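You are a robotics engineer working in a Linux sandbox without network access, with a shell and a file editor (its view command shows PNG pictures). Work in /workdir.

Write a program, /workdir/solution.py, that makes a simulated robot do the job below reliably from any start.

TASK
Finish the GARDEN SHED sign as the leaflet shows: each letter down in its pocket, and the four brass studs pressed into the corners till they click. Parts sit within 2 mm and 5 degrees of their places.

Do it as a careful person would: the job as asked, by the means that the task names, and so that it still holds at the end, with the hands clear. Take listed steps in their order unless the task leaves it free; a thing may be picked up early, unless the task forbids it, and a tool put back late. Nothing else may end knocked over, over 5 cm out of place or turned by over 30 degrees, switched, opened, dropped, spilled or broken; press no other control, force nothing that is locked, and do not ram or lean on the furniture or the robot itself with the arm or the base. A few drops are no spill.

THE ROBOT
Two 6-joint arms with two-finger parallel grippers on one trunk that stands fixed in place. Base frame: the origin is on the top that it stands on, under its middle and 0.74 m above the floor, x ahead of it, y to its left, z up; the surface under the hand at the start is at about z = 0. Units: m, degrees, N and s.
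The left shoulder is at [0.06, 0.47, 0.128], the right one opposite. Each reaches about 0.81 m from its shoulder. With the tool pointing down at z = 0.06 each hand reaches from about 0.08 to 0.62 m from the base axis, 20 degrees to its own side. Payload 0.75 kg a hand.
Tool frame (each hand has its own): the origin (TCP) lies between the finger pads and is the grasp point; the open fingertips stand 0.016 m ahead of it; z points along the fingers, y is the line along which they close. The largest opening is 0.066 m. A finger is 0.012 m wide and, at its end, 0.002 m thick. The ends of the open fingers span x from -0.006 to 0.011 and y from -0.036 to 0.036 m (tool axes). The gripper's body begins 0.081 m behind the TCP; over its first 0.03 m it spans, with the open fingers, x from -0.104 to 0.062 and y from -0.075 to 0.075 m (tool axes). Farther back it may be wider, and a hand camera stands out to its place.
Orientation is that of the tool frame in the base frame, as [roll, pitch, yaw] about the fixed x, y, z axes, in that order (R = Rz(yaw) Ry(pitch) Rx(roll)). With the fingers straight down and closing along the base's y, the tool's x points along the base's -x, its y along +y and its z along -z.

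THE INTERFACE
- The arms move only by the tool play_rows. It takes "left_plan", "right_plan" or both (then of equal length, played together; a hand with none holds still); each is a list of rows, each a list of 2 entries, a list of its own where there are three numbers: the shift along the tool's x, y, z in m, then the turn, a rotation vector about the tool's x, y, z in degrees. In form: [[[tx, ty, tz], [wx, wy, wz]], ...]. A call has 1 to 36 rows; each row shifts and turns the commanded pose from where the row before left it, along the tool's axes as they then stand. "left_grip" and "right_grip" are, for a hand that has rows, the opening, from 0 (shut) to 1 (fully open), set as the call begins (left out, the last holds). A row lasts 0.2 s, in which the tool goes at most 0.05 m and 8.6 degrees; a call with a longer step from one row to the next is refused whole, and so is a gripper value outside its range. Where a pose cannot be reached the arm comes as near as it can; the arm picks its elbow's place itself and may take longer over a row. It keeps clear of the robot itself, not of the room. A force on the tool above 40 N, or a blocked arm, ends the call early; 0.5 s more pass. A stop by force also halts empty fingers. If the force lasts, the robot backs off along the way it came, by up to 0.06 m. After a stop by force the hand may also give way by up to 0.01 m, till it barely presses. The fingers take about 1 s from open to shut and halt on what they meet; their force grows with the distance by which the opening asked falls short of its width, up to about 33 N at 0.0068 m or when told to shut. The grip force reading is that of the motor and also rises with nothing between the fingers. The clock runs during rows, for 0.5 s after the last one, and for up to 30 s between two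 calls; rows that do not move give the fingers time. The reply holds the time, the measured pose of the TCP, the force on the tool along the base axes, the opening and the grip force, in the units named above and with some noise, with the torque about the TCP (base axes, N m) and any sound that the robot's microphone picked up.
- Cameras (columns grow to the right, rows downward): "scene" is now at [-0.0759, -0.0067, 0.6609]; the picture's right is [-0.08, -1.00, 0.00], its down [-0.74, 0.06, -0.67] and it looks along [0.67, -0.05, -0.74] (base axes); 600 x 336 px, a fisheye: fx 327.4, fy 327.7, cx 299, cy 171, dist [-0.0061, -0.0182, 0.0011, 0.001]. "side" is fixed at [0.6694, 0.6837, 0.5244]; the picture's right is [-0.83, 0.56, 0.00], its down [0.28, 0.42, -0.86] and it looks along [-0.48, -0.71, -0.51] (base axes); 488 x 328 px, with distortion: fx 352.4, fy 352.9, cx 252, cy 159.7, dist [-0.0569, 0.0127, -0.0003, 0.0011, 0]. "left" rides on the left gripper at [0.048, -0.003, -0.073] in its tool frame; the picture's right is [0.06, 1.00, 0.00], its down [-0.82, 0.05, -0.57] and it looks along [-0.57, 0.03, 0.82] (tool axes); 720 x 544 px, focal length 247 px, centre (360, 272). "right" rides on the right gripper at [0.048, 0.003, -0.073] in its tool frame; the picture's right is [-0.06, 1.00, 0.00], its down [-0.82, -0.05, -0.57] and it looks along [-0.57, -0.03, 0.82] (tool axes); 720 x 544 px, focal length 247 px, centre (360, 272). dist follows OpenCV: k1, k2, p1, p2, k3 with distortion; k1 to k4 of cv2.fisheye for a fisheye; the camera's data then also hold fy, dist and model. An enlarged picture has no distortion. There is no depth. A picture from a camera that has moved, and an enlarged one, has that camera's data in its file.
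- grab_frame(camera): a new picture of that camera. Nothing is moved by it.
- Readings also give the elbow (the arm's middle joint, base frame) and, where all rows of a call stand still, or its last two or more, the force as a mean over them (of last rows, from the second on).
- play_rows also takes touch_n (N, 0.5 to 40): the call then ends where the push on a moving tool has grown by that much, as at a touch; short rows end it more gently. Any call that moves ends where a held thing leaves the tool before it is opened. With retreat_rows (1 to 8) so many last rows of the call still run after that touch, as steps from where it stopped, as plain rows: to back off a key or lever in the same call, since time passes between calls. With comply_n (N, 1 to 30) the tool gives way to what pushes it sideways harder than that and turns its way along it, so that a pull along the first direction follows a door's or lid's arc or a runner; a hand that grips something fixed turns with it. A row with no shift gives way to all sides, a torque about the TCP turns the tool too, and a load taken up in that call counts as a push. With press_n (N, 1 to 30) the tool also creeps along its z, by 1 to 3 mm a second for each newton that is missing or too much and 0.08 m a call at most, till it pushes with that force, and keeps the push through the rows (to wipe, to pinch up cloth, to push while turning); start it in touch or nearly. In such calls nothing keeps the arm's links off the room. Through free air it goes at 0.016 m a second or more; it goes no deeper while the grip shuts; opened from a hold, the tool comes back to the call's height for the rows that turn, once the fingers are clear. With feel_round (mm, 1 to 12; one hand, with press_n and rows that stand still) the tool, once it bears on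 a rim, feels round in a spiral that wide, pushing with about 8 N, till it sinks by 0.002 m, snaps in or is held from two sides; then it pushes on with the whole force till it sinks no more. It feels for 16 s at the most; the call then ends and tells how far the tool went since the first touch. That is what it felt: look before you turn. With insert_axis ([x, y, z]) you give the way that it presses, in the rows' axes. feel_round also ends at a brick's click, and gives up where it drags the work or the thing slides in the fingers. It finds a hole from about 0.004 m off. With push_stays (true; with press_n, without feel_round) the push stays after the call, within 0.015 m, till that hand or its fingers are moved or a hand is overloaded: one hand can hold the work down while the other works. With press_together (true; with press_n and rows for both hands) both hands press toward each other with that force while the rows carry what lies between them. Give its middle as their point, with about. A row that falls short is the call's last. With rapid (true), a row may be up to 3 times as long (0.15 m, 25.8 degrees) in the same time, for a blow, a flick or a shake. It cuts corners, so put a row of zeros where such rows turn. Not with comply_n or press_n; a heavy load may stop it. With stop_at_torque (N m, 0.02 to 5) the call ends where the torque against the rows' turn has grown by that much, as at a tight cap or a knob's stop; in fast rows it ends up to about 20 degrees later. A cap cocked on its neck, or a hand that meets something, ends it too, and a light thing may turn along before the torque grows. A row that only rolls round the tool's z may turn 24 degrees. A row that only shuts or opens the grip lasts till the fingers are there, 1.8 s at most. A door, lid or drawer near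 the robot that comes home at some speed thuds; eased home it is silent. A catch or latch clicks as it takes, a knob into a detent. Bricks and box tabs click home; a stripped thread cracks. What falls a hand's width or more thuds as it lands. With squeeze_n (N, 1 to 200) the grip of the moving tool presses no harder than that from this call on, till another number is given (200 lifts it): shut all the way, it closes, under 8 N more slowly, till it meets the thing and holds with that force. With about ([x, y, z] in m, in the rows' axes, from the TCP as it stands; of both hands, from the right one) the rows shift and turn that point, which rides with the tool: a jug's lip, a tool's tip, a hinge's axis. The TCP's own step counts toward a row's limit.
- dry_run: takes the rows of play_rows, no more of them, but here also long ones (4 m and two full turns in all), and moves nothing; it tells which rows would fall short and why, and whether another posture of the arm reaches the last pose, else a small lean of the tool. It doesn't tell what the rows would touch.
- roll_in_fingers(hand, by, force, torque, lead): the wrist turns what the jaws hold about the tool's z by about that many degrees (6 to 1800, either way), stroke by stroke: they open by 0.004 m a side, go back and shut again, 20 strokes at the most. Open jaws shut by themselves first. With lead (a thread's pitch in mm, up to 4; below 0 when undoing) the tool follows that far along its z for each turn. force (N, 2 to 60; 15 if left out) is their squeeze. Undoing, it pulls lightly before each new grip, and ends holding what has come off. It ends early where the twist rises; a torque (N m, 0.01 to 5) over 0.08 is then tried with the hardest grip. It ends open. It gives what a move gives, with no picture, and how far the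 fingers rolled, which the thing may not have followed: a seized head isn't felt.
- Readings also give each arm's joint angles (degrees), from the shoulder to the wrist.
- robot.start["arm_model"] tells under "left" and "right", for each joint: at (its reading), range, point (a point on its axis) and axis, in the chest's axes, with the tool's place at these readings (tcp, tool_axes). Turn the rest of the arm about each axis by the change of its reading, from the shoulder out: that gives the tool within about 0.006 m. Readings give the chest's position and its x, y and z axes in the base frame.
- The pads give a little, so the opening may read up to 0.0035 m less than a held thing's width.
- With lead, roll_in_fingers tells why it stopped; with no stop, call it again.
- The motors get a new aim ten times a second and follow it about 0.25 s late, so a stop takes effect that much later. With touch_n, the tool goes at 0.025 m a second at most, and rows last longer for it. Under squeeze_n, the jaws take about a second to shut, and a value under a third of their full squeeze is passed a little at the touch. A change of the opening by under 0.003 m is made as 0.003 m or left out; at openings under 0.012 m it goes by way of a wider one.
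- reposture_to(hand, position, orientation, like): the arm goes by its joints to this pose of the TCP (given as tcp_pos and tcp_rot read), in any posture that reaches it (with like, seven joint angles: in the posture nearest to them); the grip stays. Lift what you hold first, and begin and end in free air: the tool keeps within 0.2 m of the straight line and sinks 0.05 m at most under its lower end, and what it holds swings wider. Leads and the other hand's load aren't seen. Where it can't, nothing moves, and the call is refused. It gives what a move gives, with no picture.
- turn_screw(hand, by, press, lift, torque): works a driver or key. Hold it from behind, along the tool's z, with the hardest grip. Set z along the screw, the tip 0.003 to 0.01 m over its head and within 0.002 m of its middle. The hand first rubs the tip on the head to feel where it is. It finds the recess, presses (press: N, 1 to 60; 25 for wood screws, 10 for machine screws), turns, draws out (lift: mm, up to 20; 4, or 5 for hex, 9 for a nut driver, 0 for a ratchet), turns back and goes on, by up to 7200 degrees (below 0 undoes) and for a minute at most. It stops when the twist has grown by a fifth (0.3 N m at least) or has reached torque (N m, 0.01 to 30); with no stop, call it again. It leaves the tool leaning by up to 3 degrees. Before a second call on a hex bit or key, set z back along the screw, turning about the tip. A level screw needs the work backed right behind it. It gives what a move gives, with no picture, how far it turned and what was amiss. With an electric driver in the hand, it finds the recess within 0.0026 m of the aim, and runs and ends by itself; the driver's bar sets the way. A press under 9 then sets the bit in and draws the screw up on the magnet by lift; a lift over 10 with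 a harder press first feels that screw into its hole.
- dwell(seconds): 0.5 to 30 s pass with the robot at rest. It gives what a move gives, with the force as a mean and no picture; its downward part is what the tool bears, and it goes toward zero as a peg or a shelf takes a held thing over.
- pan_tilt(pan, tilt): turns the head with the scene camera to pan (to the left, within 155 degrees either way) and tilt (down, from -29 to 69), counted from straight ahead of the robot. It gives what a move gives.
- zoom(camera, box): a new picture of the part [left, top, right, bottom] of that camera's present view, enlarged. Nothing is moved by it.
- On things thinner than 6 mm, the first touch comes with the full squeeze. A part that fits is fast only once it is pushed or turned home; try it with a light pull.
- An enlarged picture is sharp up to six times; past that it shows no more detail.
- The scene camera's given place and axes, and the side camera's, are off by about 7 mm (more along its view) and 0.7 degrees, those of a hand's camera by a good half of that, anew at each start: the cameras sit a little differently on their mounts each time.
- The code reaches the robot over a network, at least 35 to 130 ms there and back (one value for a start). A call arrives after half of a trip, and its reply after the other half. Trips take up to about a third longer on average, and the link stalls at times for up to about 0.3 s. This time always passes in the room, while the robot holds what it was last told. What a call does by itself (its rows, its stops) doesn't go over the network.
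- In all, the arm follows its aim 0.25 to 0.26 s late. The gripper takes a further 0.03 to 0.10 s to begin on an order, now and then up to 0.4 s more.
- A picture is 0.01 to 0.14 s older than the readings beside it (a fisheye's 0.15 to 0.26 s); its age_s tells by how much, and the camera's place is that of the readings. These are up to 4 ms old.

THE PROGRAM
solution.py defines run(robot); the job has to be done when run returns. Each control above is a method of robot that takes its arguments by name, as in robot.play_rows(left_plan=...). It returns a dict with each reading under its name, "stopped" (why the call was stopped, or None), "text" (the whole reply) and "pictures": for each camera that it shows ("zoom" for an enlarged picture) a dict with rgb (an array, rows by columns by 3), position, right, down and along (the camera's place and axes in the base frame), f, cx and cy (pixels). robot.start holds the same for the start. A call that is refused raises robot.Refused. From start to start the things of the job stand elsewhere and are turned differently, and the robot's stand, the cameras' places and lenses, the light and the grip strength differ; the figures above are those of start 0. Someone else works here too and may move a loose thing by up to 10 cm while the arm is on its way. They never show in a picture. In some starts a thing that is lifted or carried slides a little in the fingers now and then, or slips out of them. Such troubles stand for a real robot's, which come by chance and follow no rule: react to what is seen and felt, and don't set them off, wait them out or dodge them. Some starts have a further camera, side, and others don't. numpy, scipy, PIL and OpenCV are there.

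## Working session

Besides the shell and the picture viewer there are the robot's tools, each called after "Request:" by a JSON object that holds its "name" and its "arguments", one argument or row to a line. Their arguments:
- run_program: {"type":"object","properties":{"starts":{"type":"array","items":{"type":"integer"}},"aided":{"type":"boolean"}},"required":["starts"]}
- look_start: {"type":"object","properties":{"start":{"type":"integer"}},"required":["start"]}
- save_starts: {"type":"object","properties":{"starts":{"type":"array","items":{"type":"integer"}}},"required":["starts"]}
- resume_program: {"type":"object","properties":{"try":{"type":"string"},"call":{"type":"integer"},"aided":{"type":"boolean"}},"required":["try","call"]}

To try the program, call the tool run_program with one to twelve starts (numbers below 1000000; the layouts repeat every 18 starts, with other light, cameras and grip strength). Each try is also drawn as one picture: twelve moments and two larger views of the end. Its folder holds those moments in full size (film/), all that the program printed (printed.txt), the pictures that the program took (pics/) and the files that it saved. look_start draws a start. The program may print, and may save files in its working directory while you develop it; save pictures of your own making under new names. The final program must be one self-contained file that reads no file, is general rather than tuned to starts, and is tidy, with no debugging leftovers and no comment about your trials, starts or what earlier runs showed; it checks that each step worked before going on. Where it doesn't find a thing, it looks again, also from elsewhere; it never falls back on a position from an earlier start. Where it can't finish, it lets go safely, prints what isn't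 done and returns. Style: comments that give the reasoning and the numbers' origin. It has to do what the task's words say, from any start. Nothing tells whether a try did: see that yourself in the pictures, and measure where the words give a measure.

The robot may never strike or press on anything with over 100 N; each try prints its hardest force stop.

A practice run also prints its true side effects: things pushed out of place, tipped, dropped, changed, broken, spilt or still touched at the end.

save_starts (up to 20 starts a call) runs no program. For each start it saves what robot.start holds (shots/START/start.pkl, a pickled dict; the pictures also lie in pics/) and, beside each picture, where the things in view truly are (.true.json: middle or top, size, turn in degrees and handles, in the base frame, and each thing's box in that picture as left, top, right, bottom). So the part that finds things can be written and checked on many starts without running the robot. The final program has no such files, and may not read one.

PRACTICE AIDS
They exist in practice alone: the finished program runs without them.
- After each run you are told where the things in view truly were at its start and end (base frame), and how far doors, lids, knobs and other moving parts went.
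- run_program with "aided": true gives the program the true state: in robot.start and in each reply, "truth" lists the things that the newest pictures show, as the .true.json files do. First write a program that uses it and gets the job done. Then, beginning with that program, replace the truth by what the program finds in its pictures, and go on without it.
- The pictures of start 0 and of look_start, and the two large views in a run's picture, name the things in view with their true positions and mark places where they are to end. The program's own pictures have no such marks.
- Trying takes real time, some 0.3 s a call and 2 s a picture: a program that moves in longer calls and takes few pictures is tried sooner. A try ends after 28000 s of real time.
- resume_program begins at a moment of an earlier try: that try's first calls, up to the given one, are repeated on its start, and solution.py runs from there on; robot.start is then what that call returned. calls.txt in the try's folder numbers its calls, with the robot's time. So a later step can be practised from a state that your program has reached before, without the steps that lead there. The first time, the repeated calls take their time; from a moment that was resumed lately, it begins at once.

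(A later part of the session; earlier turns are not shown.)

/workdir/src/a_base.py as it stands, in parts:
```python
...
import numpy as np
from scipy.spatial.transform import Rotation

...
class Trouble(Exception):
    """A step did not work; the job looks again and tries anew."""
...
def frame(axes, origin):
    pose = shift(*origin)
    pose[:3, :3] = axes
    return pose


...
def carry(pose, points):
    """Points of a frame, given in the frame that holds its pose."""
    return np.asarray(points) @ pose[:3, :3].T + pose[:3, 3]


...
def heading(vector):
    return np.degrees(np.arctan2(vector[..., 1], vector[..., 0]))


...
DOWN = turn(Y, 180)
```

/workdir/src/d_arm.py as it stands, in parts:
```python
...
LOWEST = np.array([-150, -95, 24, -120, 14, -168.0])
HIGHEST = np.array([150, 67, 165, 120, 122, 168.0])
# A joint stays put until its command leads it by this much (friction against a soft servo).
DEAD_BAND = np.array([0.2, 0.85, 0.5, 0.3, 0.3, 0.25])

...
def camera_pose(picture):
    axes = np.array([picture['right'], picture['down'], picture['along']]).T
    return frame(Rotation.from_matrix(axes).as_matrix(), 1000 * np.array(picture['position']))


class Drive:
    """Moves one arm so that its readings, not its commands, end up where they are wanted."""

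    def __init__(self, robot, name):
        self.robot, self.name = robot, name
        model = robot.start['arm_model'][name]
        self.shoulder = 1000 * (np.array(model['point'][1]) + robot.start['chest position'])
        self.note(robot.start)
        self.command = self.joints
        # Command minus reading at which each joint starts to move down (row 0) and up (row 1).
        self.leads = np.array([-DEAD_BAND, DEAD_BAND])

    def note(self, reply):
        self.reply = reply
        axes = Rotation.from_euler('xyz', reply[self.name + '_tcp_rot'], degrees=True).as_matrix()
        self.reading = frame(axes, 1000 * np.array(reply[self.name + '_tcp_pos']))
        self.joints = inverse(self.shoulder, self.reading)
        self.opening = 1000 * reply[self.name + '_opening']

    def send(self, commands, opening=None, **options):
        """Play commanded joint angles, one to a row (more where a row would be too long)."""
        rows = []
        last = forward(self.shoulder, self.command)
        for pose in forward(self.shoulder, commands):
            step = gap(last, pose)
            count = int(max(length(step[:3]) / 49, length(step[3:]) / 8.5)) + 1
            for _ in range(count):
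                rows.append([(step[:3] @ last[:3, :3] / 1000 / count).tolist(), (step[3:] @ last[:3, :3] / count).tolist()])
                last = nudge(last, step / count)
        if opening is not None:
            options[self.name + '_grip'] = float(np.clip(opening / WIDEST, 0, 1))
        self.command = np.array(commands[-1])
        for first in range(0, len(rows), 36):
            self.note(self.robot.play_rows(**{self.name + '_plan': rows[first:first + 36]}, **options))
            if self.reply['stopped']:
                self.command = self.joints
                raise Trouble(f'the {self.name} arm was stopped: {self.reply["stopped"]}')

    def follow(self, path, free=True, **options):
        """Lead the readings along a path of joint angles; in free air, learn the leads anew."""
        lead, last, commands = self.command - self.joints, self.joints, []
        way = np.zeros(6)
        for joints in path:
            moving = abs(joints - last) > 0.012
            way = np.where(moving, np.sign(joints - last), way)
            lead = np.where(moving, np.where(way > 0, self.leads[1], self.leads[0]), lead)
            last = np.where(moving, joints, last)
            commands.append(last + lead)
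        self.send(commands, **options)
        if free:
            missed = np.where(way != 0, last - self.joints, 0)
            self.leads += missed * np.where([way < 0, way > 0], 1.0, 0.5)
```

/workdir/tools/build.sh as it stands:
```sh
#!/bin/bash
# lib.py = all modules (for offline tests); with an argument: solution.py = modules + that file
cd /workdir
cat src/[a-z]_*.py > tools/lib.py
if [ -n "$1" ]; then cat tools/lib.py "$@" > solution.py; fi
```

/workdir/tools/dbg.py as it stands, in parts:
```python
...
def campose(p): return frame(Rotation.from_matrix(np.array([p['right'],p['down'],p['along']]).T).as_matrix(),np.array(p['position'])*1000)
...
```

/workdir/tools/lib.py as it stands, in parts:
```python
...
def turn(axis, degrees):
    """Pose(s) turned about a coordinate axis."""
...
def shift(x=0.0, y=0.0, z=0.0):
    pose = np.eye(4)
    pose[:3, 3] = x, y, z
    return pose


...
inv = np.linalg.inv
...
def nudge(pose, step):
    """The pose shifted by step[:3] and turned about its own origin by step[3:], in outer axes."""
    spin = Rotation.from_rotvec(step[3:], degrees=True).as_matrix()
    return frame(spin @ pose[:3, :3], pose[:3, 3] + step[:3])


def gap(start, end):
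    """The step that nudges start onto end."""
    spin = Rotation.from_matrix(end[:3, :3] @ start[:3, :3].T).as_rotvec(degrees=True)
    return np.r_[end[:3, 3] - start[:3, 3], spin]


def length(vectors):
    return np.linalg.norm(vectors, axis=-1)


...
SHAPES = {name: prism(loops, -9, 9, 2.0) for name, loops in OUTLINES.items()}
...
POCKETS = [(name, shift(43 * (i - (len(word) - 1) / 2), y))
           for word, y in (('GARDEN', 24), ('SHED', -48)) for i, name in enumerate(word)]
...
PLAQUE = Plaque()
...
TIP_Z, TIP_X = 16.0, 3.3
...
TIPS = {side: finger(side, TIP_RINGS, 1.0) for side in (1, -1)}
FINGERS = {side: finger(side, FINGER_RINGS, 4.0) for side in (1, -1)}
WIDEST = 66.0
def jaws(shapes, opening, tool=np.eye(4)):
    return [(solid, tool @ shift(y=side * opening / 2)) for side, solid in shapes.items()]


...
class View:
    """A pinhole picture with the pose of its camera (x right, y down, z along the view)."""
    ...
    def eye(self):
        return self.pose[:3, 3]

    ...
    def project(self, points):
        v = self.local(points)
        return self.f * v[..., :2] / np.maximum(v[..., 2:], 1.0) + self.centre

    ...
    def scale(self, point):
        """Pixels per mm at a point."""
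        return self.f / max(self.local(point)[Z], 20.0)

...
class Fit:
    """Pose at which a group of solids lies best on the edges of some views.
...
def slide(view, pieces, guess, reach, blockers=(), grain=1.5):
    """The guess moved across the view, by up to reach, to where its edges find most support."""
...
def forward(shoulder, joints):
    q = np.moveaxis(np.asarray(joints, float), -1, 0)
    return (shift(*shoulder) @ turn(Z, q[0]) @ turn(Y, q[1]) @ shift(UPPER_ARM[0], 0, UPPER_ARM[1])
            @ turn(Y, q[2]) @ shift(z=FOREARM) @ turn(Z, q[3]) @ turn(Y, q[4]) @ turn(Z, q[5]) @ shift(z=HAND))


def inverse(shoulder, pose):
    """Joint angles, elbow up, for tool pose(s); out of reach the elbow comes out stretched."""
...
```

```bash
cd /workdir && cat > tools/t.py <<'E'
from dbg import *
from scipy.optimize import least_squares
P=[(PLAQUE,np.eye(4))]
TRU={36:(390,-55,-90),37:(345,-57,18),38:(360,-101,5)}
out={}
for s in (36,37,38):
    log,ctl=pickle.load(open(f'runs/008_start{s}/log.pkl','rb'))
    T0=shift(*TRU[s][:2],27)@turn(Z,TRU[s][2])
    v=View(log[0]['pic'],campose(log[0]['pic']));T,_=slide(v,P,T0,25,grain=2.5);f=Fit([v],P,T0,[8,8,8,.7,.7,.7],3,start=T)
    print(s,'scene',gap(T0,f.pose),f.score,np.sqrt(np.diag(f.cover)))
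    for h,sg in(('left',1),('right',-1)):
        S=np.array([60,470*sg,128.]);obs=[]
        for l in log:
            if l.get('h')!=h: continue
            if l['tag']=='fing':
                v=View(l['pic'],inv(l['read'])@campose(l['pic']));J=jaws(TIPS,l['w']);T,_=slide(v,J,np.eye(4),12,grain=1)
                f=Fit([v],J,np.eye(4),[3,3,4,.4,.4,.4],2,start=T);mount=inv(f.pose)@v.pose;print('  mount',gap(v.pose,mount),round(f.score,2));continue
            v=View(l['pic'],l['read']@mount);B=jaws(FINGERS,l['w'],l['read'])
            best=None
            for dy in(-3,0,3):
                T,_=slide(v,P,nudge(T0,np.r_[0,0,0,0,0,dy]),25,B,grain=2.5)
                f=Fit([v],P,T0,[10,10,10,3,3,3],4,B,start=T)
                if best is None or f.score>best.score: best=f
            true=T0@inv(best.pose)@l['read']
            obs.append((l['tag'],l['read'],true,best.score,l['cmd']))
        out[s,h]=obs
        if s==36:
          for tag,r,t,sc,c in obs: print('  ',tag,round(sc,2),gap(r,t),'dq',inverse(S,t)-inverse(S,r),inverse(S,r).round(0))
        O=[o for o in obs if o[0]=='pl' and o[3]>.6]
        Q=np.array([inverse(S,o[1]) for o in O])
        def res(x,mode):
            F=forward(S,Q);r1=length(F[:,:2,3]-S[:2])/500;el=np.sin(np.radians(Q[:,1]+Q[:,2]))
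            dq=x[:6]+np.c_[0*r1,x[18]*(r1-1),x[19]*(el-1),0*r1,x[20]*np.sin(np.radians(Q[:,1]+Q[:,2]+Q[:,4])),0*r1]
            M=nudge(np.eye(4),x[6:12]);B=nudge(shift(350,0,0),x[12:18])@shift(-350,0,0)
            e=np.array([gap(B@f@M,o[2]) for f,o in zip(forward(S,Q+dq),O)])
            if mode: return e
            return np.r_[(e/[.5,.5,.5,.2,.2,.2]).ravel(),x/np.r_[[2]*6,[.5]*3,[.4]*3,[.5]*3,[.3]*3,[1]*3]]
        x=least_squares(res,np.zeros(21),args=(0,)).x
        print('  ',h,len(O),'dq',x[:6],'mount',x[6:12],'base',x[12:18],'sag',x[18:],'\n    rms',res(x,1).std(0))
pickle.dump(out,open('v/cal.pkl','wb'))
E
python tools/t.py
```

```text
36 scene [ 7.16  6.34 11.33  0.54 -0.6   0.  ] 0.9126280422914796 [0.45 0.1  0.57 0.15 0.16 0.11]
  mount [ 0.86 -2.55 -1.31  0.03 -0.03 -0.49] 0.95
   pl 0.75 [-1.64 -2.64 -3.85  1.   -2.86 -2.67] dq [-1.52 -0.29  0.62  2.4  -1.81  0.99] [-36.  16.  95. -23.  70.  -0.]
   pl 0.81 [-0.91 -6.17  0.26  0.56 -2.19 -2.88] dq [-1.57  0.26 -0.38  2.31 -0.67  0.74] [-56.  23.  80.   4.  84. -22.]
   pl 0.77 [-1.48 -4.49 -1.36  0.95 -2.74 -2.14] dq [-1.36 -0.82  1.63  2.5  -2.14  1.13] [-41.  42.  44.  -6.  93. 150.]
   pl 0.81 [-5.17 -6.76  1.4   0.29 -3.09 -1.75] dq [-1.5   0.86 -1.39  2.78 -0.38  0.95] [-71.  54.  22.  10.  86.   9.]
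   fine 0.82 [-5.19 -6.84  1.28  0.35 -3.07 -1.83] dq [-1.49  0.85 -1.36  2.76 -0.34  0.95] [-70.  52.  25.  10.  84.   8.]
   fine 0.82 [-4.97 -6.84  1.3   0.34 -3.01 -1.79] dq [-1.47  1.14 -1.97  2.72 -0.    0.99] [-70.  53.  24.   9.  85.   8.]
   fine 0.82 [-5.16 -6.81  0.9   0.3  -2.98 -1.75] dq [-1.47  1.22 -2.06  2.68 -0.03  1.03] [-70.  55.  21.   9.  86.   9.]
   pl 0.75 [-2.9  -5.32 -1.65  0.26 -3.19 -2.74] dq [-1.77  0.08  0.01  2.74 -1.55  0.43] [-57.  11.  99. -18.  57. -24.]
   pl 0.81 [-4.28 -7.41 -0.09  0.14 -2.85 -2.54] dq [-1.51  0.57 -0.72  2.57 -0.72  0.76] [-70.  35.  60.   3.  71. -98.]
   pl 0.82 [-1.35 -5.84  1.04  1.11 -2.62 -2.58] dq [-1.4  -0.41  0.87  2.48 -1.67  0.88] [-44.  31.  61.   7.  78. 164.]
   pl 0.74 [-3.68 -4.3  -4.92  0.37 -3.14 -1.7 ] dq [-1.41 -1.26  2.57  2.55 -2.89  1.59] [-44.  48.  41. -25.  94.  87.]
   fine 0.73 [-3.36 -4.54 -4.82  0.43 -3.16 -1.78] dq [-1.42 -1.03  2.09  2.57 -2.64  1.52] [-43.  48.  43. -25.  94.  88.]
   fine 0.75 [-3.61 -4.1  -4.92  0.4  -3.17 -1.76] dq [-1.41 -1.17  2.38  2.54 -2.81  1.56] [-44.  47.  44. -25.  92.  89.]
   fine 0.74 [-3.58 -4.05 -5.23  0.36 -3.09 -1.72] dq [-1.37 -1.16  2.45  2.45 -2.85  1.6 ] [-43.  47.  44. -25.  92.  89.]
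   pl 0.77 [-4.38 -8.6   2.23  0.16 -2.85 -2.77] dq [-1.79  0.51 -0.61  2.77 -0.65  0.34] [-73.  16.  84.  14.  68. -56.]
   pl 0.75 [-1.73 -3.77 -2.23  0.84 -3.1  -2.42] dq [-1.45 -0.37  0.73  2.35 -1.95  1.05] [-40.  16.  89. -20.  64. 137.]
   pl 0.85 [-3.94 -8.48  2.26  0.7  -2.61 -2.62] dq [-1.55  0.48 -0.55  2.61 -0.58  0.7 ] [-67.  36.  59.  22.  78. -92.]
   pl 0.86 [-2.38 -5.49  0.1   0.7  -2.76 -2.32] dq [-1.41 -0.52  1.16  2.5  -1.84  0.83] [ -52.   39.   49.    4.   85. -115.]
   fine 0.86 [-2.74 -5.54 -0.01  0.7  -2.78 -2.26] dq [-1.45 -0.58  1.3   2.53 -1.93  0.69] [ -52.   38.   50.    4.   84. -115.]
   fine 0.87 [-2.66 -5.66  0.16  0.72 -2.76 -2.25] dq [-1.45 -0.5   1.13  2.52 -1.81  0.7 ] [ -52.   38.   50.    4.   84. -114.]
   fine 0.86 [-2.57 -5.81  0.17  0.72 -2.79 -2.28] dq [-1.45 -0.48  1.09  2.54 -1.82  0.74] [ -52.   39.   49.    4.   84. -114.]
   pl 0.55 [-1.9  -2.45 -3.76  1.03 -2.92 -2.59] dq [-1.28 -0.61  1.18  2.23 -2.11  1.57] [-31.  27.  79. -24.  75. 122.]
   pl 0.87 [-4.29 -6.82  1.96  0.55 -2.56 -2.23] dq [-1.39 -0.28  0.88  2.43 -1.49  0.62] [ -65.   53.   30.   22.   90. -150.]
   left 13 dq [-1.37  0.42 -0.5   2.36 -0.88  1.45] mount [ 0.09 -0.13 -0.31 -0.11  0.09  0.06] base [-0.49  0.44  0.03 -0.13 -0.22  0.58] sag [ 0.15  0.04 -0.25] 
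    rms [0.26 0.26 0.31 0.08 0.1  0.06]
  mount [-0.69 -2.31 -3.18  0.02 -0.17  0.12] 0.94
   pl 0.8 [ 0.82 -3.03 -0.08 -0.96  0.47  2.76] dq [-0.01  0.39 -0.51 -0.77  1.07 -2.62] [ 42.  25.  80.  -1.  82. 166.]
   pl 0.87 [ 1.83 -3.09 -1.39 -1.53 -0.44  2.7 ] dq [-0.11  0.42 -0.57 -0.63  1.19 -2.77] [60. 31. 70. -1. 68. 74.]
   pl 0.87 [ 3.99 -3.55  0.02 -2.23 -0.36  2.25] dq [-0.39  0.24 -0.19 -0.61  0.81 -2.99] [  70.    7.  110.  -28.   59. -108.]
   pl 0.85 [ 0.01 -2.27 -1.23 -1.58  0.05  2.7 ] dq [ 0.03  0.32 -0.32 -0.66  0.85 -2.63] [ 34.   8.  96.  -2.  62. 156.]
   fine 0.85 [ 0.19 -2.32 -1.04 -1.63 -0.02  2.71] dq [ 0.04  0.3  -0.32 -0.72  0.83 -2.62] [ 35.   8.  96.  -2.  62. 157.]
   fine 0.86 [ 0.06 -2.34 -1.37 -1.61  0.01  2.73] dq [ 0.01  0.31 -0.27 -0.65  0.8  -2.69] [ 35.   8.  96.  -2.  61. 156.]
   fine 0.85 [ 0.23 -2.06 -1.12 -1.6  -0.01  2.71] dq [ 0.03  0.33 -0.35 -0.66  0.82 -2.65] [ 35.   8.  96.  -2.  62. 156.]
   pl 0.88 [ 1.47 -3.1  -0.44 -1.03  0.46  2.91] dq [-0.17  0.58 -0.72 -0.59  1.37 -2.88] [  48.   14.   89.    3.   80. -114.]
   pl 0.78 [ 0.75 -2.57 -1.83 -1.27 -0.48  2.71] dq [-0.05  2.2  -4.21 -0.58  3.15 -2.32] [  45.   55.   26.   13.   86. -151.]
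   pl 0.76 [ 2.67 -2.96  0.76 -1.87  0.37  2.23] dq [-0.15  0.51 -0.78 -0.69  1.4  -2.89] [ 73.  36.  59. -16.  95. 157.]
   pl 0.76 [ 0.96 -3.3  -0.69 -0.58  0.44  2.83] dq [-0.26  0.37 -0.28 -0.47  0.85 -2.92] [ 41.   2. 104.   5.  79. -79.]
   fine 0.76 [ 1.07 -3.69 -0.51 -0.6   0.57  2.93] dq [-0.39  0.4  -0.35 -0.36  1.01 -3.17] [ 41.   1. 105.   5.  78. -79.]
   fine 0.77 [ 1.48 -3.31 -0.51 -0.66  0.59  2.89] dq [-0.36  0.52 -0.5  -0.41  1.07 -3.07] [ 42.   1. 105.   4.  78. -79.]
   fine 0.77 [ 1.11 -3.11 -0.18 -0.63  0.54  2.83] dq [-0.29  0.45 -0.48 -0.42  1.07 -2.95] [ 41.   2. 105.   5.  78. -79.]
   pl 0.91 [-0.21 -1.97 -1.27 -1.53 -0.08  2.84] dq [ 0.03  0.43 -0.63 -0.73  1.24 -2.54] [ 33.  17.  92.   7.  55. -18.]
   pl 0.78 [ 1.76 -2.53 -2.36 -1.81 -0.16  2.73] dq [-0.74  0.76 -0.4   0.23  0.82 -3.9 ] [  42.  -28.  138.    1.   44. -118.]
   pl 0.76 [-1.06 -2.53 -0.84 -0.5   0.05  2.81] dq [-0.08  0.06  0.04 -0.43  0.5  -2.71] [ 24.  13.  96.   8.  70. -19.]
   pl 0.82 [ 2.36 -3.7  -0.27 -1.23  0.36  2.68] dq [-0.28  0.43 -0.65 -0.37  1.33 -3.01] [  63.   33.   61.   -2.   88. -112.]
   fine 0.82 [ 2.57 -3.52 -0.37 -1.32  0.32  2.67] dq [-0.27  0.56 -0.85 -0.43  1.48 -2.98] [  63.   32.   62.   -2.   87. -113.]
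   fine 0.82 [ 2.74 -3.48 -0.61 -1.27  0.24  2.7 ] dq [-0.28  0.49 -0.68 -0.45  1.27 -3.02] [  63.   32.   62.   -3.   87. -113.]
   fine 0.82 [ 2.73 -3.76 -0.22 -1.31  0.26  2.66] dq [-0.31  0.45 -0.7  -0.41  1.37 -3.02] [  63.   31.   63.   -3.   86. -113.]
   pl 0.86 [ 1.74 -3.48  0.22 -1.01  0.61  2.73] dq [-0.2   0.39 -0.52 -0.55  1.23 -2.9 ] [56. 22. 79. -1. 88. 33.]
   pl 0.89 [ 1.2  -2.65 -0.84 -1.26  0.3   2.71] dq [-0.1   0.91 -1.56 -0.48  1.74 -2.85] [48. 44. 45. -1. 87. 27.]
   right 14 dq [-0.13 -0.03  0.04 -0.54  0.91 -2.47] mount [ 0.19  0.05  0.56 -0.03 -0.08 -0.1 ] base [ 0.65  0.93 -0.23 -0.1   0.03  0.23] sag [-0.07 -0.14  0.03] 
    rms [0.37 0.2  0.22 0.12 0.14 0.05]
37 scene [ -7.4  -10.94   1.02  -1.08  -0.22  -0.17] 0.9018833858059895 [0.58 0.15 0.91 0.18 0.17 0.06]
  mount [ 5.3  -0.01 -8.01  0.35 -0.07 -0.52] 0.87
   left 14 dq [-1.19 -0.12  0.14  1.51 -1.88 -0.91] mount [ 0.49 -0.15 -0.06  0.15 -0.01 -0.04] base [-0.39  0.43 -0.05 -0.01 -0.16  0.34] sag [-0.08 -0.24 -0.22] 
    rms [0.32 0.27 0.5  0.13 0.14 0.08]
  mount [-4.08  1.2   4.12  0.25  0.03  0.19] 0.94
   right 14 dq [ 0.06 -0.13  0.16  0.28 -0.8  -0.99] mount [ 0.12  0.19 -0.17  0.27  0.13 -0.04] base [-0.46 -0.55  0.07  0.1  -0.05 -0.34] sag [ 0.17 -0.31 -0.12] 
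    rms [0.13 0.28 0.29 0.15 0.07 0.07]
38 scene [ 6.55 -5.68 -2.95 -0.44  0.43  0.36] 0.9109540294386713 [0.71 0.21 1.03 0.19 0.15 0.06]
  mount [-6.08 -0.47  3.16  0.06 -0.08 -0.21] 0.98
   left 13 dq [-0.53 -0.07 -0.19  1.13  0.17 -0.82] mount [ 0.03  0.16  0.13  0.24  0.03 -0.03] base [ 0.02 -0.3  -0.09 -0.06  0.4   0.47] sag [-0.28 -1.1  -0.03] 
    rms [0.31 0.09 0.6  0.11 0.13 0.07]
  mount [ 2.28  2.99 -1.1  -0.15  0.02  0.25] 0.93
   right 14 dq [-0.77 -0.39  0.11  2.36  0.16  0.84] mount [ 0.17 -0.03 -0.24 -0.18  0.01  0.03] base [-0.58 -1.08  0.04  0.33  0.32  0.22] sag [ 0.08 -0.12 -0.09] 
    rms [0.32 0.32 0.45 0.15 0.11 0.05]
```

```bash
cd /workdir && python - <<'E'
s=open('src/d_arm.py').read()
i=s.index("class Drive:")
s=s[:i]+'''class Drive:
    """Moves one arm so that its readings, not its commands, end up where they are wanted."""

    def __init__(self, robot, name):
        self.robot, self.name = robot, name
        model = robot.start['arm_model'][name]
        self.shoulder = 1000 * (np.array(model['point'][1]) + robot.start['chest position'])
        self.note(robot.start)
        self.command = self.joints
        # Command minus reading at which each joint starts to move down (row 0) and up (row 1).
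        self.leads = SAG + np.array([-DEAD_BAND, DEAD_BAND])

    def note(self, reply):
        self.reply = reply
        axes = Rotation.from_euler('xyz', reply[self.name + '_tcp_rot'], degrees=True).as_matrix()
        self.reading = frame(axes, 1000 * np.array(reply[self.name + '_tcp_pos']))
        self.joints = inverse(self.shoulder, self.reading)
        self.opening = 1000 * reply[self.name + '_opening']

    def send(self, commands, opening=None, **options):
        """Play commanded joint angles, one to a row (more where a row would be too long)."""
        rows = []
        last = forward(self.shoulder, self.command)
        for pose in forward(self.shoulder, commands):
            step = gap(last, pose)
            count = int(max(length(step[:3]) / 49, length(step[3:]) / 8.5)) + 1
            for _ in range(count):
                own = step.reshape(2, 3) @ last[:3, :3] / count
                rows.append([(own[0] / 1000).tolist(), own[1].tolist()])
                last = nudge(last, step / count)
        if opening is not None:
            options[self.name + '_grip'] = float(np.clip(opening / WIDEST, 0, 1))
        self.command = np.array(commands[-1])
        for first in range(0, len(rows), 36):
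            self.note(self.robot.play_rows(**{self.name + '_plan': rows[first:first + 36]}, **options))
            if self.reply['stopped']:
                self.command = self.joints + self.leads.mean(0)
                raise Trouble(f'the {self.name} arm was stopped: {self.reply["stopped"]}')

    def follow(self, path, free=True, **options):
        """Lead the readings along a path of joint angles; in free air, learn the leads anew."""
        lead, last, commands = self.command - self.joints, self.joints, []
        way = np.sign(lead - self.leads.mean(0))
        moved = np.zeros(6, bool)
        for joints in path:
            # A joint turns back only for a step that is worth crossing its dead band.
            moving = ((joints - last) * way > 0) | (abs(joints - last) > DEAD_BAND / 4)
            way = np.where(moving, np.sign(joints - last), way)
            lead = np.where(moving, np.where(way > 0, self.leads[1], self.leads[0]), lead)
            last = np.where(moving, joints, last)
            moved |= moving
            commands.append(last + lead)
        self.send(commands + commands[-1:], **options)
        if free:
            # The joints stick and slip, so only half of a miss is put down to the lead.
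            missed = np.clip(last - self.joints, -1, 1) * moved
            self.leads += missed * np.where([way < 0, way > 0], 0.5, 0.25)
            self.leads = self.leads.mean(0) + [[-1], [1]] * np.clip(
                (self.leads[1] - self.leads[0]) / 2, DEAD_BAND / 2, DEAD_BAND * 1.8)


class Arm(Drive):
    """An arm with its camera, in world terms: readings are corrected by what the camera has seen."""

    def __init__(self, robot, name):
        super().__init__(robot, name)
        self.side = 1 if name == 'left' else -1
        self.stated_mount = inv(self.reading) @ camera_pose(robot.start['pictures'][name])
        self.mount = self.stated_mount
        self.sightings = []
        self.set_errors(np.zeros(18))

    def set_errors(self, errors):
        """Errors of the joints' zeros, of the tool on its flange and of the world's frame."""
        self.errors = errors
        self.flange = nudge(np.eye(4), errors[6:12])
        self.base = nudge(shift(x=350), errors[12:]) @ shift(x=-350)

    def pose_at(self, joints):
        return self.base @ forward(self.shoulder, joints + self.errors[:6]) @ self.flange

    def joints_for(self, pose):
        return inverse(self.shoulder, inv(self.base) @ pose @ inv(self.flange)) - self.errors[:6]

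    @property
    def tool(self):
        return self.pose_at(self.joints)

    def fingers(self):
        return jaws(FINGERS, self.opening, self.tool)

    def calibrate(self, tool):
        """Take in that the tool was truly seen at this pose, and fit the errors to all sightings."""
        self.sightings.append((self.joints, tool))
        # The task gives some degrees for the readings and 7 mm and 0.7 degrees for the scene
        # camera, which sets the world's frame; that frame is levelled on the plaque, though.
        doubt = np.array([1.5, 1, 1, 2, 2, 2, .4, .4, .4, .3, .3, .3, 8, 8, .7, .2, .2, .8])

        def misfit(errors):
            self.set_errors(errors)
            gaps = [gap(self.pose_at(joints), seen) / np.repeat([0.5, 0.2], 3) for joints, seen in self.sightings]
            return np.concatenate([errors / doubt, *gaps])

        self.set_errors(least_squares(misfit, self.errors, x_scale=doubt, diff_step=None, max_nfev=6).x)

    def look(self, point=None, half=None):
        """A picture of the hand's camera: all of it, or enlarged to half mm round a world point."""
        if point is None:
            reply = self.robot.grab_frame(camera=self.name)
        else:
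            whole = View(self.robot.start['pictures'][self.name], self.tool @ self.mount)
            size = whole.size * np.clip(2 * half * whole.scale(point) / whole.size[1], 1 / 5, 1)
            corner = np.clip(whole.project(point) - size / 2, 0, whole.size - size)
            reply = self.robot.zoom(camera=self.name, box=np.r_[corner, corner + size].round().tolist())
        if self.name + '_tcp_pos' in reply:
            self.note(reply)
        return View(reply['pictures'][self.name if point is None else 'zoom'], self.tool @ self.mount)

    def find_fingertips(self):
        """Measure where the camera sits (it is some mm off) from the open fingers in its picture."""
        view = self.look(carry(self.tool, [0, 0, TIP_Z]), 45)
        view.pose = self.stated_mount
        tips = jaws(TIPS, self.opening)
        fits = [Fit([view], tips, np.eye(4), [3, 3, 4, .4, .4, .4], 2,
                    start=slide(view, tips, shift(*depth * view.pose[:3, 2]), 14, grain=1)[0])
                for depth in (-6, 0, 6)]
        best = max(fits, key=lambda fit: fit.score)
        if best.score > 0.55:
            self.mount = inv(best.pose) @ self.stated_mount
        return best.score > 0.55

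    def path(self, waypoints, speed):
        """Joint angles, row by row, through waypoints: straight for the TCP, easing in and out."""
        poses = [self.tool, *waypoints]
        joints = np.array([self.joints, *[self.joints_for(pose) for pose in waypoints]])
        places = np.array([pose[:3, 3] for pose in poses])
        rows = np.maximum(length(np.diff(places, axis=0)) / (0.2 * speed), abs(np.diff(joints, axis=0)).max(1) / 7)
        marks = np.r_[0, np.cumsum(rows + 1e-6)]
        count = int(marks[-1] + min(marks[-1], 2)) + 1
        pace = np.minimum(np.minimum(np.arange(count) + 1, count - np.arange(count)), 3)
        at = marks[-1] * np.cumsum(pace) / pace.sum()
        poses = self.pose_at(np.stack([np.interp(at, marks, q) for q in joints.T], 1))
        poses[:, :3, 3] = np.stack([np.interp(at, marks, p) for p in places.T], 1)
        return self.joints_for(poses)

    def move(self, *waypoints, speed=200, **options):
        self.follow(self.path(waypoints, speed), **options)

    def grip(self, opening, rows=1, **options):
        self.send([self.command] * rows, opening, **options)

'''
s=s.replace("DEAD_BAND = np.array([0.2, 0.85, 0.5, 0.3, 0.3, 0.25])","DEAD_BAND = np.array([0.15, 0.9, 0.35, 0.15, 0.2, 0.2])\n# The middle of that band lies off zero by the arm's weight.\nSAG = np.array([0, -0.5, 0.2, 0, -0.2, 0])")
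open('src/d_arm.py','w').write(s)
s=open('src/a_base.py').read()
s=s.replace("from scipy.spatial","from scipy.optimize import least_squares\nfrom scipy.spatial")
open('src/a_base.py','w').write(s)
E
cat > tools/xh.py <<'E'

import pickle,time,os,re
np.set_printoptions(precision=2,suppress=True,linewidth=200)
START=int(re.search(r'start(\d+)',os.getcwd()).group(1))
LOG=[]
def things(r):
    tr=r['truth'];return tr['things'] if isinstance(tr,dict) else tr
def keep(tag,view,**kw):
    LOG.append(dict(tag=tag,rgb=view.rgb.astype(np.uint8),f=view.f,cx=view.centre[0]+.5,cy=view.centre[1]+.5,pose=view.pose,**kw))
def dump(): pickle.dump(LOG,open('log.pkl','wb'))
def lean(azimuth,tilt): return turn(Z,azimuth)@turn(Y,-tilt)@turn(Z,-azimuth)
def setup(robot,hands):
    A={h:Arm(robot,h) for h in('left','right')}
    for a in A.values(): a.move(shift(250,a.side*520,250)@DOWN)
    robot.pan_tilt(pan=0,tilt=56)
    TH=things(robot.grab_frame(camera='scene'))
    t=[t for t in TH if 'plaque' in t['name']][0]
    PL=shift(t['centre'][0]*1000,t['centre'][1]*1000,27)@turn(Z,t['yaw']);P=[(PLAQUE,np.eye(4))]
    for h in hands:
        a=A[h];az=heading(PL[:3,3]-a.shoulder)
        for k,(r,daz,yaw,la,lt) in enumerate(((400,0,0,0,20),(530,0,90,0,0),(460,8,-120,90,22),(460,-8,-20,-90,22))):
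            T=shift(*a.shoulder[:2],150)@turn(Z,az+daz)@shift(r)@lean(la,lt)@turn(Z,yaw)@DOWN
            a.move(T)
            if k==0: print('tips',a.find_fingertips(),gap(a.stated_mount,a.mount))
            v=a.look();B=a.fingers()
            F=[Fit([v],P,PL,[10,10,10,3,3,3],4,B,start=slide(v,P,nudge(PL,np.r_[0,0,0,0,0,dy]),28,B,grain=2.5)[0]) for dy in(-3,0,3)]
            f=max(F,key=lambda f:f.score);print('cal',gap(PL,f.pose),round(f.score,2),f.count)
            if f.score>.55: a.calibrate(PL@inv(f.pose)@a.tool)
        print(a.errors)
    return A,TH,PL
def brief(a):
    t=a.reply['text'];h=a.name
    ex=[l for l in t.split('\n') if l and not re.match(r'(left|right)_|time_s|chest|head',l)]
    return f"w {a.opening:.1f} gf {a.reply[h+'_gripper_force']} F {a.reply[h+'_force']} {' | '.join(ex)[:400]}"
E
cat > tools/x3.py <<'E'
def run(robot):
    try: trial(robot)
    finally: dump()
def trial(robot):
    A,TH,PL=setup(robot,['right']);a=A['right'];P=[(PLAQUE,np.eye(4))]
    name={36:'G',37:'H',38:'D',39:'S'}[START]
    t=[t for t in TH if f'cut {name.lower()} ' in t['name'] and t['centre'][1]<0][0]
    L=[(SHAPES[name],np.eye(4))];T=shift(*np.array(t['centre'])*1000)@turn(Z,t['yaw'])
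    pocket=[p for n,p in POCKETS if n==name][-1]@shift(z=9)
    best=None
    for yaw in ((0,180) if name in 'DS' else (90,270)):
      for tl in (0,-10,10,-20,20):
        G=shift(z=-1)@turn(Z,yaw)@DOWN@turn(Y,tl)@shift(-TIP_X,0,-TIP_Z)
        q=np.array([a.joints_for(T@G),a.joints_for(PL@pocket@G)])
        m=min(np.minimum(q-LOWEST,HIGHEST-q).min(),10)-abs(tl)*.2
        if best is None or m>best[0]: best=(m,G,46 if name in 'DS' else 34,tl)
    m,G,w,tl=best;print('grasp',m,w,tl)
    a.move(shift(z=80)@T@G,opening=w+14)
    a.move(shift(z=30)@T@G,speed=100)
    v=a.look(T[:3,3],45);f=Fit([v],L,T,[5,5,2,1,1,5],2.5,a.fingers(),start=slide(v,L,T,10,a.fingers())[0]);keep('pre',v,T=f.pose,name=name,B=(a.tool,a.opening))
    print('letter',gap(T,f.pose),f.score);T=f.pose
    a.move(shift(z=12)@T@G,speed=60);print('err',gap(shift(z=12)@T@G,a.tool))
    a.move(T@G,speed=40);print('err',gap(T@G,a.tool),brief(a))
    a.grip(0);print('shut',gap(T@G,a.tool),brief(a))
    held=inv(a.tool)@T
    a.move(shift(z=50)@a.tool,speed=100);print('lifted',brief(a))
    def see(tag,plq=True):
        nonlocal held,PL
        v=a.look(carry(a.tool@held,[0,0,0]),42);B=a.fingers()
        f=Fit([v],L,a.tool@held,[3,3,3,4,4,4],2,B);new=inv(a.tool)@f.pose
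        s=f'{tag}: held {gap(held,new)} sc {f.score:.2f}';held=new
        keep(tag,v,T=f.pose,name=name,B=(a.tool,a.opening))
        if plq:
            v2=a.look();g=Fit([v2,v],P,PL,[2,2,2,.5,.5,.5],2,B+[(SHAPES[name],f.pose)]);PL=g.pose
            s+=f' pl {g.score:.2f} rel {gap(np.eye(4),inv(PL@pocket)@f.pose)}'
        print(s)
        return gap(np.eye(4),inv(PL@pocket)@f.pose)
    see('lift',False)
    goal=lambda x,y,z: PL@pocket@shift(x,y,z)@inv(held)
    rel=lambda: gap(np.eye(4),inv(PL@pocket)@a.tool@held)
    a.move(goal(0,0,45));a.move(goal(0,0,20),speed=80);see('hover')
    for k,(ox,oy) in enumerate(((0,0),(0,0),(1.2,0),(0,-1.2),(-1.5,1.5))):
        if k: a.move(goal(0,0,22),speed=60)
        a.move(goal(ox,oy,9),speed=40);print(' at9',rel())
        a.move(goal(ox,oy,3),speed=25);print(' at3',rel())
        a.move(goal(ox,oy,-7),speed=15,free=False);print(' down',rel(),brief(a));e=see(f'down{k}')
        if e[2]>-2:
            if k%2==0:
                s=np.arange(1,33)/32;pts=[goal(2.0*u*np.cos(u*8*np.pi),2.0*u*np.sin(u*8*np.pi),-5) for u in s]
                a.follow(a.joints_for(np.array(pts+[goal(0,0,-7)])),free=False);print(' spiral',rel(),brief(a))
            else:
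                ax=(-np.array([0,0,1.])@a.tool[:3,:3]).tolist()
                a.send([a.command]*2,press_n=8,feel_round=3,insert_axis=ax);print(' feel',rel(),brief(a));a.command=a.joints+a.leads.mean(0)
            see(f'search{k}')
    a.grip(w+8);see('open');a.move(shift(z=60)@a.tool,speed=60)
    v=a.look();keep('end',v)
E
tools/build.sh tools/xh.py tools/x3.py
```

```text
(no output)
```

Request:
{"name": "run_program", "arguments": {
  "starts": [36,37,38],
  "aided": true
}}

```text
start 36: the program crashed; ended at 89 s after 52 calls; force stops 0; side effects: inlay letter0 is still touched; picture: runs/010_start36/film.png
truly, at the start (base frame, m): shed plaque middle [0.39, -0.055, 0.014], turned -90.0 degrees; cut g letter middle [0.398, -0.289, 0.026], turned 163.0 degrees; cut a letter middle [0.503, 0.186, 0.026], turned 51.0 degrees; cut r letter middle [0.258, 0.298, 0.026], turned -117.0 degrees; cut d letter middle [0.265, -0.276, 0.026], turned 81.0 degrees; cut e letter middle [0.344, 0.26, 0.026], turned -112.0 degrees; cut n letter middle [0.24, 0.2, 0.018], turned 166.0 degrees; cut s letter middle [0.288, -0.352, 0.026], turned -121.0 degrees; cut h letter middle [0.518, -0.387, 0.023], turned 116.0 degrees; cut e letter middle [0.294, -0.431, 0.019], turned 164.0 degrees; cut d letter middle [0.382, 0.193, 0.026], turned -92.0 degrees; brass corner stud middle [0.455, 0.327, 0.009], turned -179.0 degrees; brass corner stud middle [0.425, 0.126, 0.009], turned 171.0 degrees; brass corner stud middle [0.48, -0.3, 0.02], turned -90.0 degrees; brass corner stud middle [0.471, -0.229, 0.009], turned 28.0 degrees; letter board middle [0.38, 0.23, 0.009], turned -90.0 degrees
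truly, at the end (base frame, m): shed plaque middle [0.389, -0.056, 0.014], turned -90.0 degrees; cut g letter middle [0.413, 0.052, 0.037], turned -90.0 degrees; cut a letter middle [0.503, 0.186, 0.026], turned 51.0 degrees; cut r letter middle [0.258, 0.298, 0.026], turned -117.0 degrees; cut d letter middle [0.265, -0.276, 0.026], turned 81.0 degrees; cut e letter middle [0.344, 0.26, 0.026], turned -112.0 degrees; cut n letter middle [0.24, 0.2, 0.018], turned 166.0 degrees; cut s letter middle [0.288, -0.352, 0.026], turned -121.0 degrees; cut h letter middle [0.518, -0.387, 0.023], turned 116.0 degrees; cut e letter middle [0.294, -0.431, 0.019], turned 164.0 degrees; cut d letter middle [0.382, 0.193, 0.026], turned -92.0 degrees; brass corner stud middle [0.455, 0.327, 0.009], turned -179.0 degrees; brass corner stud middle [0.425, 0.126, 0.009], turned 171.0 degrees; brass corner stud middle [0.48, -0.3, 0.02], turned -90.0 degrees; brass corner stud middle [0.471, -0.229, 0.009], turned 28.0 degrees; letter board middle [0.38, 0.23, 0.009], turned -90.0 degrees
el [ 3.17 -0.49  9.16  0.1  -1.69 -0.41]
 at9 [ 0.99 -0.44  1.45 -0.27 -1.02  0.06]
 at3 [ 0.62 -0.11 -0.47 -0.24 -0.55 -0.16]
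 down [ 0.2   0.18 -4.57 -0.   -0.01 -0.03] w 33.1 gf 29.9 F [3.7, 9.8, 0.3] right joints allow a turn about the tool's z of: [280.0, -60.0]
down0: held [-0.06  0.05  0.09 -0.25 -0.12 -0.02] sc 0.85 pl 0.77 rel [-0.22  0.1  -4.41 -0.18 -0.18 -0.09]
 at9 [ 0.1   1.66  9.42  0.23  0.08 -0.3 ]
 at3 [-0.32  0.59  6.02  0.24  0.27 -0.32]
 down [ 0.26 -0.36 -4.87  0.25  0.26  0.1 ] w 33.1 gf 29.7 F [8.0, 13.4, 0.5] right joints allow a turn about the tool's z of: [280.0, -60.0]
down1: held [ 0.45 -0.09 -0.3   0.62  2.76  0.12] sc 0.79 pl 0.78 rel [ 0.17 -0.09 -4.65  3.05  0.84  0.23]
 at9 [ 2.88 -1.29  8.41 -0.3  -0.68 -0.27]
 at3 [ 1.07 -0.36  4.33  0.03 -0.23  0.01]
 down [ 0.24 -0.3  -0.2   0.09  0.62 -0.18] w 33.1 gf 30.3 F [6.1, 11.4, 1.7] right joints allow a turn about the tool's z of: [290.0, -60.0]
down2: held [-0.16  0.03  0.15 -0.22 -0.53 -0.06] sc 0.78 pl 0.80 rel [ 0.51 -0.44 -0.11 -0.42  0.43 -0.22]
 spiral [-1.12  1.69 -0.77  0.56  0.2   0.32] w 33.1 gf 30.8 F [-1.1, -2.3, 8.0] right joints allow a turn about the tool's z of: [290.0, -60.0]
search2: held [ 0.13  0.01 -0.52 -0.03  0.01 -0.06] sc 0.86 pl 0.84 rel [-0.83  1.74 -0.24  0.59  0.11  0.29]
 at9 [-1.49 -0.69 18.07  0.33  0.89 -0.29]
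 at3 [ 0.14 -1.52  4.53  0.31  0.12 -0.22]
 down [-0.33 -2.18  0.22  0.31  0.31  0.16] w 33.1 gf 30.6 F [6.7, 10.1, 4.0] right joints allow a turn about the tool's z of: [290.0, -60.0]
down3: held [ 0.09 -0.   -0.12 -0.03  0.27 -0.02] sc 0.86 pl 0.81 rel [-0.64 -2.19 -0.02  0.5   0.3   0.19]
Traceback (most recent call last):
  File "solution.py", line 671, in run
    try: trial(robot)
         ~~~~~^^^^^^^
  File "solution.py", line 722, in trial
    a.send([a.command]*2,press_n=8,feel_round=3,insert_axis=ax);print(' feel',rel(),brief(a));a.command=a.joints+a.leads.mean(0)
    ~~~~~~^^^^^^^^^^^^^^^^^^^^^^^^^^^^^^^^^^^^^^^^^^^^^^^^^^^^^
  File "solution.py", line 522, in send
    raise Trouble(f'the {self.name} arm was stopped: {self.reply["stopped"]}')
<run_path>.Trouble: the right arm was stopped: stopped in row 2 (right hand): it sank and bears again, or is held from two sides; the commanded pose is now the measured one

start 37: the program crashed; ended at 87 s after 52 calls; force stops 0; side effects: inlay plaque is still touched; inlay letter7 is still touched; picture: runs/010_start37/film.png
truly, at the start (base frame, m): shed plaque middle [0.345, -0.057, 0.014], turned 18.0 degrees; cut g letter middle [0.386, -0.277, 0.026], turned 17.0 degrees; cut a letter middle [0.367, 0.297, 0.026], turned 10.0 degrees; cut r letter middle [0.268, 0.306, 0.026], turned -18.0 degrees; cut d letter middle [0.432, -0.34, 0.026], turned -96.0 degrees; cut e letter middle [0.418, 0.155, 0.026], turned 109.0 degrees; cut n letter middle [0.327, 0.2, 0.026], turned 115.0 degrees; cut s letter middle [0.26, -0.275, 0.026], turned 148.0 degrees; cut h letter middle [0.372, -0.405, 0.026], turned 25.0 degrees; cut e letter middle [0.3, -0.401, 0.026], turned 21.0 degrees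; cut d letter middle [0.477, 0.203, 0.026], turned -2.0 degrees; brass corner stud middle [0.48, 0.27, 0.02], turned -90.0 degrees; brass corner stud middle [0.546, 0.296, 0.009], turned 56.0 degrees; brass corner stud middle [0.48, -0.3, 0.02], turned -90.0 degrees; letter board middle [0.38, 0.23, 0.009], turned -90.0 degrees; spelling board middle [0.38, -0.34, 0.009], turned -90.0 degrees
truly, at the end (base frame, m): shed plaque middle [0.345, -0.057, 0.014], turned 18.0 degrees; cut g letter middle [0.386, -0.277, 0.026], turned 17.0 degrees; cut a letter middle [0.367, 0.297, 0.026], turned 10.0 degrees; cut r letter middle [0.268, 0.306, 0.026], turned -18.0 degrees; cut d letter middle [0.432, -0.34, 0.026], turned -96.0 degrees; cut e letter middle [0.418, 0.155, 0.026], turned 109.0 degrees; cut n letter middle [0.327, 0.2, 0.026], turned 115.0 degrees; cut s letter middle [0.26, -0.275, 0.026], turned 148.0 degrees; cut h letter middle [0.339, -0.109, 0.03], turned 18.0 degrees; cut e letter middle [0.3, -0.401, 0.026], turned 21.0 degrees; cut d letter middle [0.477, 0.203, 0.026], turned -2.0 degrees; brass corner stud middle [0.48, 0.27, 0.02], turned -90.0 degrees; brass corner stud middle [0.546, 0.296, 0.009], turned 56.0 degrees; brass corner stud middle [0.48, -0.3, 0.02], turned -90.0 degrees; spelling board middle [0.38, -0.34, 0.009], turned -90.0 degrees; letter board middle [0.38, 0.23, 0.009], turned -90.0 degrees
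.71 -0.62 20.6  -0.54 -0.57 -0.31]
 at9 [ 0.15  0.23  9.18 -0.24  0.01  0.28]
 at3 [-0.06  0.54  3.28 -0.14  0.01  0.17]
 down [-0.12  0.14 -7.53 -0.03  0.11 -0.43] w 32.9 gf 29.7 F [0.0, 0.6, 3.8] right joints allow a turn about the tool's z of: [230.0, -120.0]
down0: held [ 0.01 -0.04 -0.01  0.12  0.06  0.04] sc 0.72 pl 0.88 rel [ 0.03  0.03 -7.02 -0.16  0.13 -0.43]
 at9 [ 0.03 -1.5   9.18 -0.17 -0.08  0.29]
 at3 [-0.62 -0.69  2.78 -0.16  0.13 -0.22]
 down [ 0.06  0.39 -7.12  0.03  0.12  0.17] w 32.9 gf 30.4 F [0.9, -0.6, 2.4] right joints allow a turn about the tool's z of: [230.0, -120.0]
down1: held [-0.18  0.04  0.05 -0.33 -0.91 -0.05] sc 0.73 pl 0.89 rel [ 0.2   0.61 -7.29  0.94  0.43  0.24]
 at9 [ 2.   -0.32 10.04  0.04 -0.34 -0.03]
 at3 [ 1.02  0.3   2.64  0.04 -0.24 -0.04]
 down [ 0.88  0.84 -0.77  0.33 -0.25  0.16] w 32.9 gf 30.2 F [-0.8, -2.1, 17.3] right joints allow a turn about the tool's z of: [230.0, -120.0]
down2: held [ 0.2   0.04 -0.26 -0.23  0.07 -0.12] sc 0.86 pl 0.91 rel [ 0.78  0.83 -0.74  0.27 -0.02  0.28]
 spiral [ 2.31 -0.08 -0.61  0.16 -0.71 -0.1 ] w 32.9 gf 30.1 F [2.0, 2.0, 17.0] right joints allow a turn about the tool's z of: [230.0, -120.0]
search2: held [-0.01 -0.02 -0.15 -0.34 -0.32 -0.05] sc 0.86 pl 0.91 rel [ 2.39 -0.37 -0.46  0.5  -0.43 -0.09]
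 at9 [ 0.61 -0.32  9.42  0.12  0.08 -0.  ]
 at3 [ 0.31 -1.73  2.43 -0.09 -0.11  0.  ]
 down [ 0.44 -1.07 -0.97  0.21 -0.32 -0.4 ] w 32.9 gf 29.7 F [0.5, 0.9, 15.5] right joints allow a turn about the tool's z of: [220.0, -120.0]
down3: held [ 0.01  0.01 -0.03  0.03  0.25  0.05] sc 0.85 pl 0.91 rel [ 0.49 -0.9  -0.73 -0.06 -0.31 -0.35]
Traceback (most recent call last):
  File "solution.py", line 671, in run
    try: trial(robot)
         ~~~~~^^^^^^^
  File "solution.py", line 722, in trial
    a.send([a.command]*2,press_n=8,feel_round=3,insert_axis=ax);print(' feel',rel(),brief(a));a.command=a.joints+a.leads.mean(0)
    ~~~~~~^^^^^^^^^^^^^^^^^^^^^^^^^^^^^^^^^^^^^^^^^^^^^^^^^^^^^
  File "solution.py", line 522, in send
    raise Trouble(f'the {self.name} arm was stopped: {self.reply["stopped"]}')
<run_path>.Trouble: the right arm was stopped: stopped in row 2 (right hand): it sank and bears again, or is held from two sides; the commanded pose is now the measured one

start 38: the program crashed; ended at 60 s after 37 calls; force stops 0; side effects: inlay plaque is still touched; inlay letter3 is still touched; picture: runs/010_start38/film.png
truly, at the start (base frame, m): shed plaque middle [0.36, -0.101, 0.014], turned 5.0 degrees; cut g letter middle [0.497, -0.433, 0.017], turned 90.0 degrees; cut a letter middle [0.339, 0.294, 0.026], turned 176.0 degrees; cut r letter middle [0.269, 0.318, 0.022], turned -41.0 degrees; cut d letter middle [0.429, -0.291, 0.026], turned -148.0 degrees; cut e letter middle [0.261, 0.235, 0.026], turned -61.0 degrees; cut n letter middle [0.244, 0.143, 0.021], turned -43.0 degrees; cut s letter middle [0.285, -0.403, 0.026], turned -124.0 degrees; cut h letter middle [0.297, -0.238, 0.017], turned -67.0 degrees; cut e letter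 middle [0.466, -0.364, 0.026], turned 65.0 degrees; cut d letter middle [0.432, 0.23, 0.026], turned -104.0 degrees; brass corner stud middle [0.489, 0.359, 0.009], turned -172.0 degrees; brass corner stud middle [0.48, 0.19, 0.02], turned -90.0 degrees; brass corner stud middle [0.48, -0.3, 0.02], turned -90.0 degrees; brass corner stud middle [0.542, -0.263, 0.009], turned -69.0 degrees; letter board middle [0.38, 0.23, 0.009], turned -90.0 degrees
truly, at the end (base frame, m): shed plaque middle [0.36, -0.101, 0.014], turned 5.0 degrees; cut g letter middle [0.497, -0.433, 0.017], turned 90.0 degrees; cut a letter middle [0.339, 0.294, 0.026], turned 176.0 degrees; cut r letter middle [0.269, 0.318, 0.022], turned -41.0 degrees; cut d letter middle [0.429, -0.143, 0.029], turned 4.0 degrees; cut e letter middle [0.261, 0.235, 0.026], turned -61.0 degrees; cut n letter middle [0.244, 0.143, 0.021], turned -43.0 degrees; cut s letter middle [0.285, -0.403, 0.026], turned -124.0 degrees; cut h letter middle [0.297, -0.238, 0.017], turned -67.0 degrees; cut e letter middle [0.466, -0.364, 0.026], turned 65.0 degrees; cut d letter middle [0.432, 0.23, 0.026], turned -104.0 degrees; brass corner stud middle [0.489, 0.359, 0.009], turned -172.0 degrees; brass corner stud middle [0.48, 0.19, 0.02], turned -90.0 degrees; brass corner stud middle [0.48, -0.3, 0.02], turned -90.0 degrees; brass corner stud middle [0.542, -0.263, 0.009], turned -69.0 degrees; spelling board middle [0.38, -0.34, 0.009], turned -90.0 degrees
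1.85 -2.32  2.23] 0.85 500
cal [-0.44  0.04  0.14 -0.39 -0.11  0.13] 0.89 500
cal [-0.1   0.1   0.03 -0.25  0.23 -0.03] 0.84 500
cal [-0.65 -1.25 -0.32 -0.13  0.11 -0.17] 0.87 500
[-0.81 -0.31 -0.05  2.71  0.18  0.61 -0.11  0.05  0.02 -0.08  0.06  0.01  0.56 -2.98 -0.03  0.13  0.09 -0.03]
grasp 10.0 46 0
letter [ 0.51 -0.34  0.74  0.29 -0.49 -0.23] 0.8321816327467323
err [ 0.99  0.26 -0.98 -0.09  0.16 -0.04]
err [-0.58 -0.35 -0.19  0.07 -0.2  -0.04] w 60.1 gf 0.0 F [1.3, 0.8, 2.1] right joints allow a turn about the tool's z of: [180.0, -170.0]
shut [-0.68 -0.35 -0.59  0.07 -0.2  -0.04] w 44.9 gf 26.3 F [-1.9, -1.1, 1.8] right joints allow a turn about the tool's z of: [180.0, -170.0]
lifted w 44.9 gf 26.3 F [-0.3, 0.6, -3.9] right joints allow a turn about the tool's z of: [180.0, -170.0]
lift: held [-0.33 -0.02  0.28 -0.04 -0.39  0.01] sc 0.81
hover: held [ 0.01  0.03 -0.12  0.18  0.37  0.06] sc 0.76 pl 0.74 rel [-0.45  1.39 17.83 -0.41 -0.03  0.  ]
 at9 [-0.44  0.26  8.96 -0.32  0.15  0.05]
 at3 [-0.71  0.42 -0.1   0.07  0.04  0.07]
 down [-0.12 -0.24 -5.33 -0.14 -0.08  0.13] w 44.9 gf 26.4 F [0.3, 1.8, 2.8] right joints allow a turn about the tool's z of: [320.0, -30.0]
down0: held [ 0.19  0.05 -0.09 -0.37  0.6  -0.09] sc 0.73 pl 0.74 rel [ 0.17 -0.14 -5.32 -0.25 -0.73  0.18]
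 at9 [ 0.08 -0.06 10.86 -0.02  0.1   0.04]
 at3 [-0.03  0.06  3.57  0.16 -0.   -0.32]
 down [ 0.46 -0.24 -1.46  0.06 -0.32  0.03] w 44.9 gf 26.1 F [-0.3, -0.2, 10.6] right joints allow a turn about the tool's z of: [320.0, -30.0]
down1: held [-0.26 -0.06  0.19  0.45 -0.76  0.13] sc 0.76 pl 0.73 rel [ 0.11 -0.04 -1.58  0.46  0.35 -0.15]
Traceback (most recent call last):
  File "solution.py", line 671, in run
    try: trial(robot)
         ~~~~~^^^^^^^
  File "solution.py", line 722, in trial
    a.send([a.command]*2,press_n=8,feel_round=3,insert_axis=ax);print(' feel',rel(),brief(a));a.command=a.joints+a.leads.mean(0)
    ~~~~~~^^^^^^^^^^^^^^^^^^^^^^^^^^^^^^^^^^^^^^^^^^^^^^^^^^^^^
  File "solution.py", line 522, in send
    raise Trouble(f'the {self.name} arm was stopped: {self.reply["stopped"]}')
<run_path>.Trouble: the right arm was stopped: stopped in row 2 (right hand): it sank and bears again, or is held from two sides; the commanded pose is now the measured one
```

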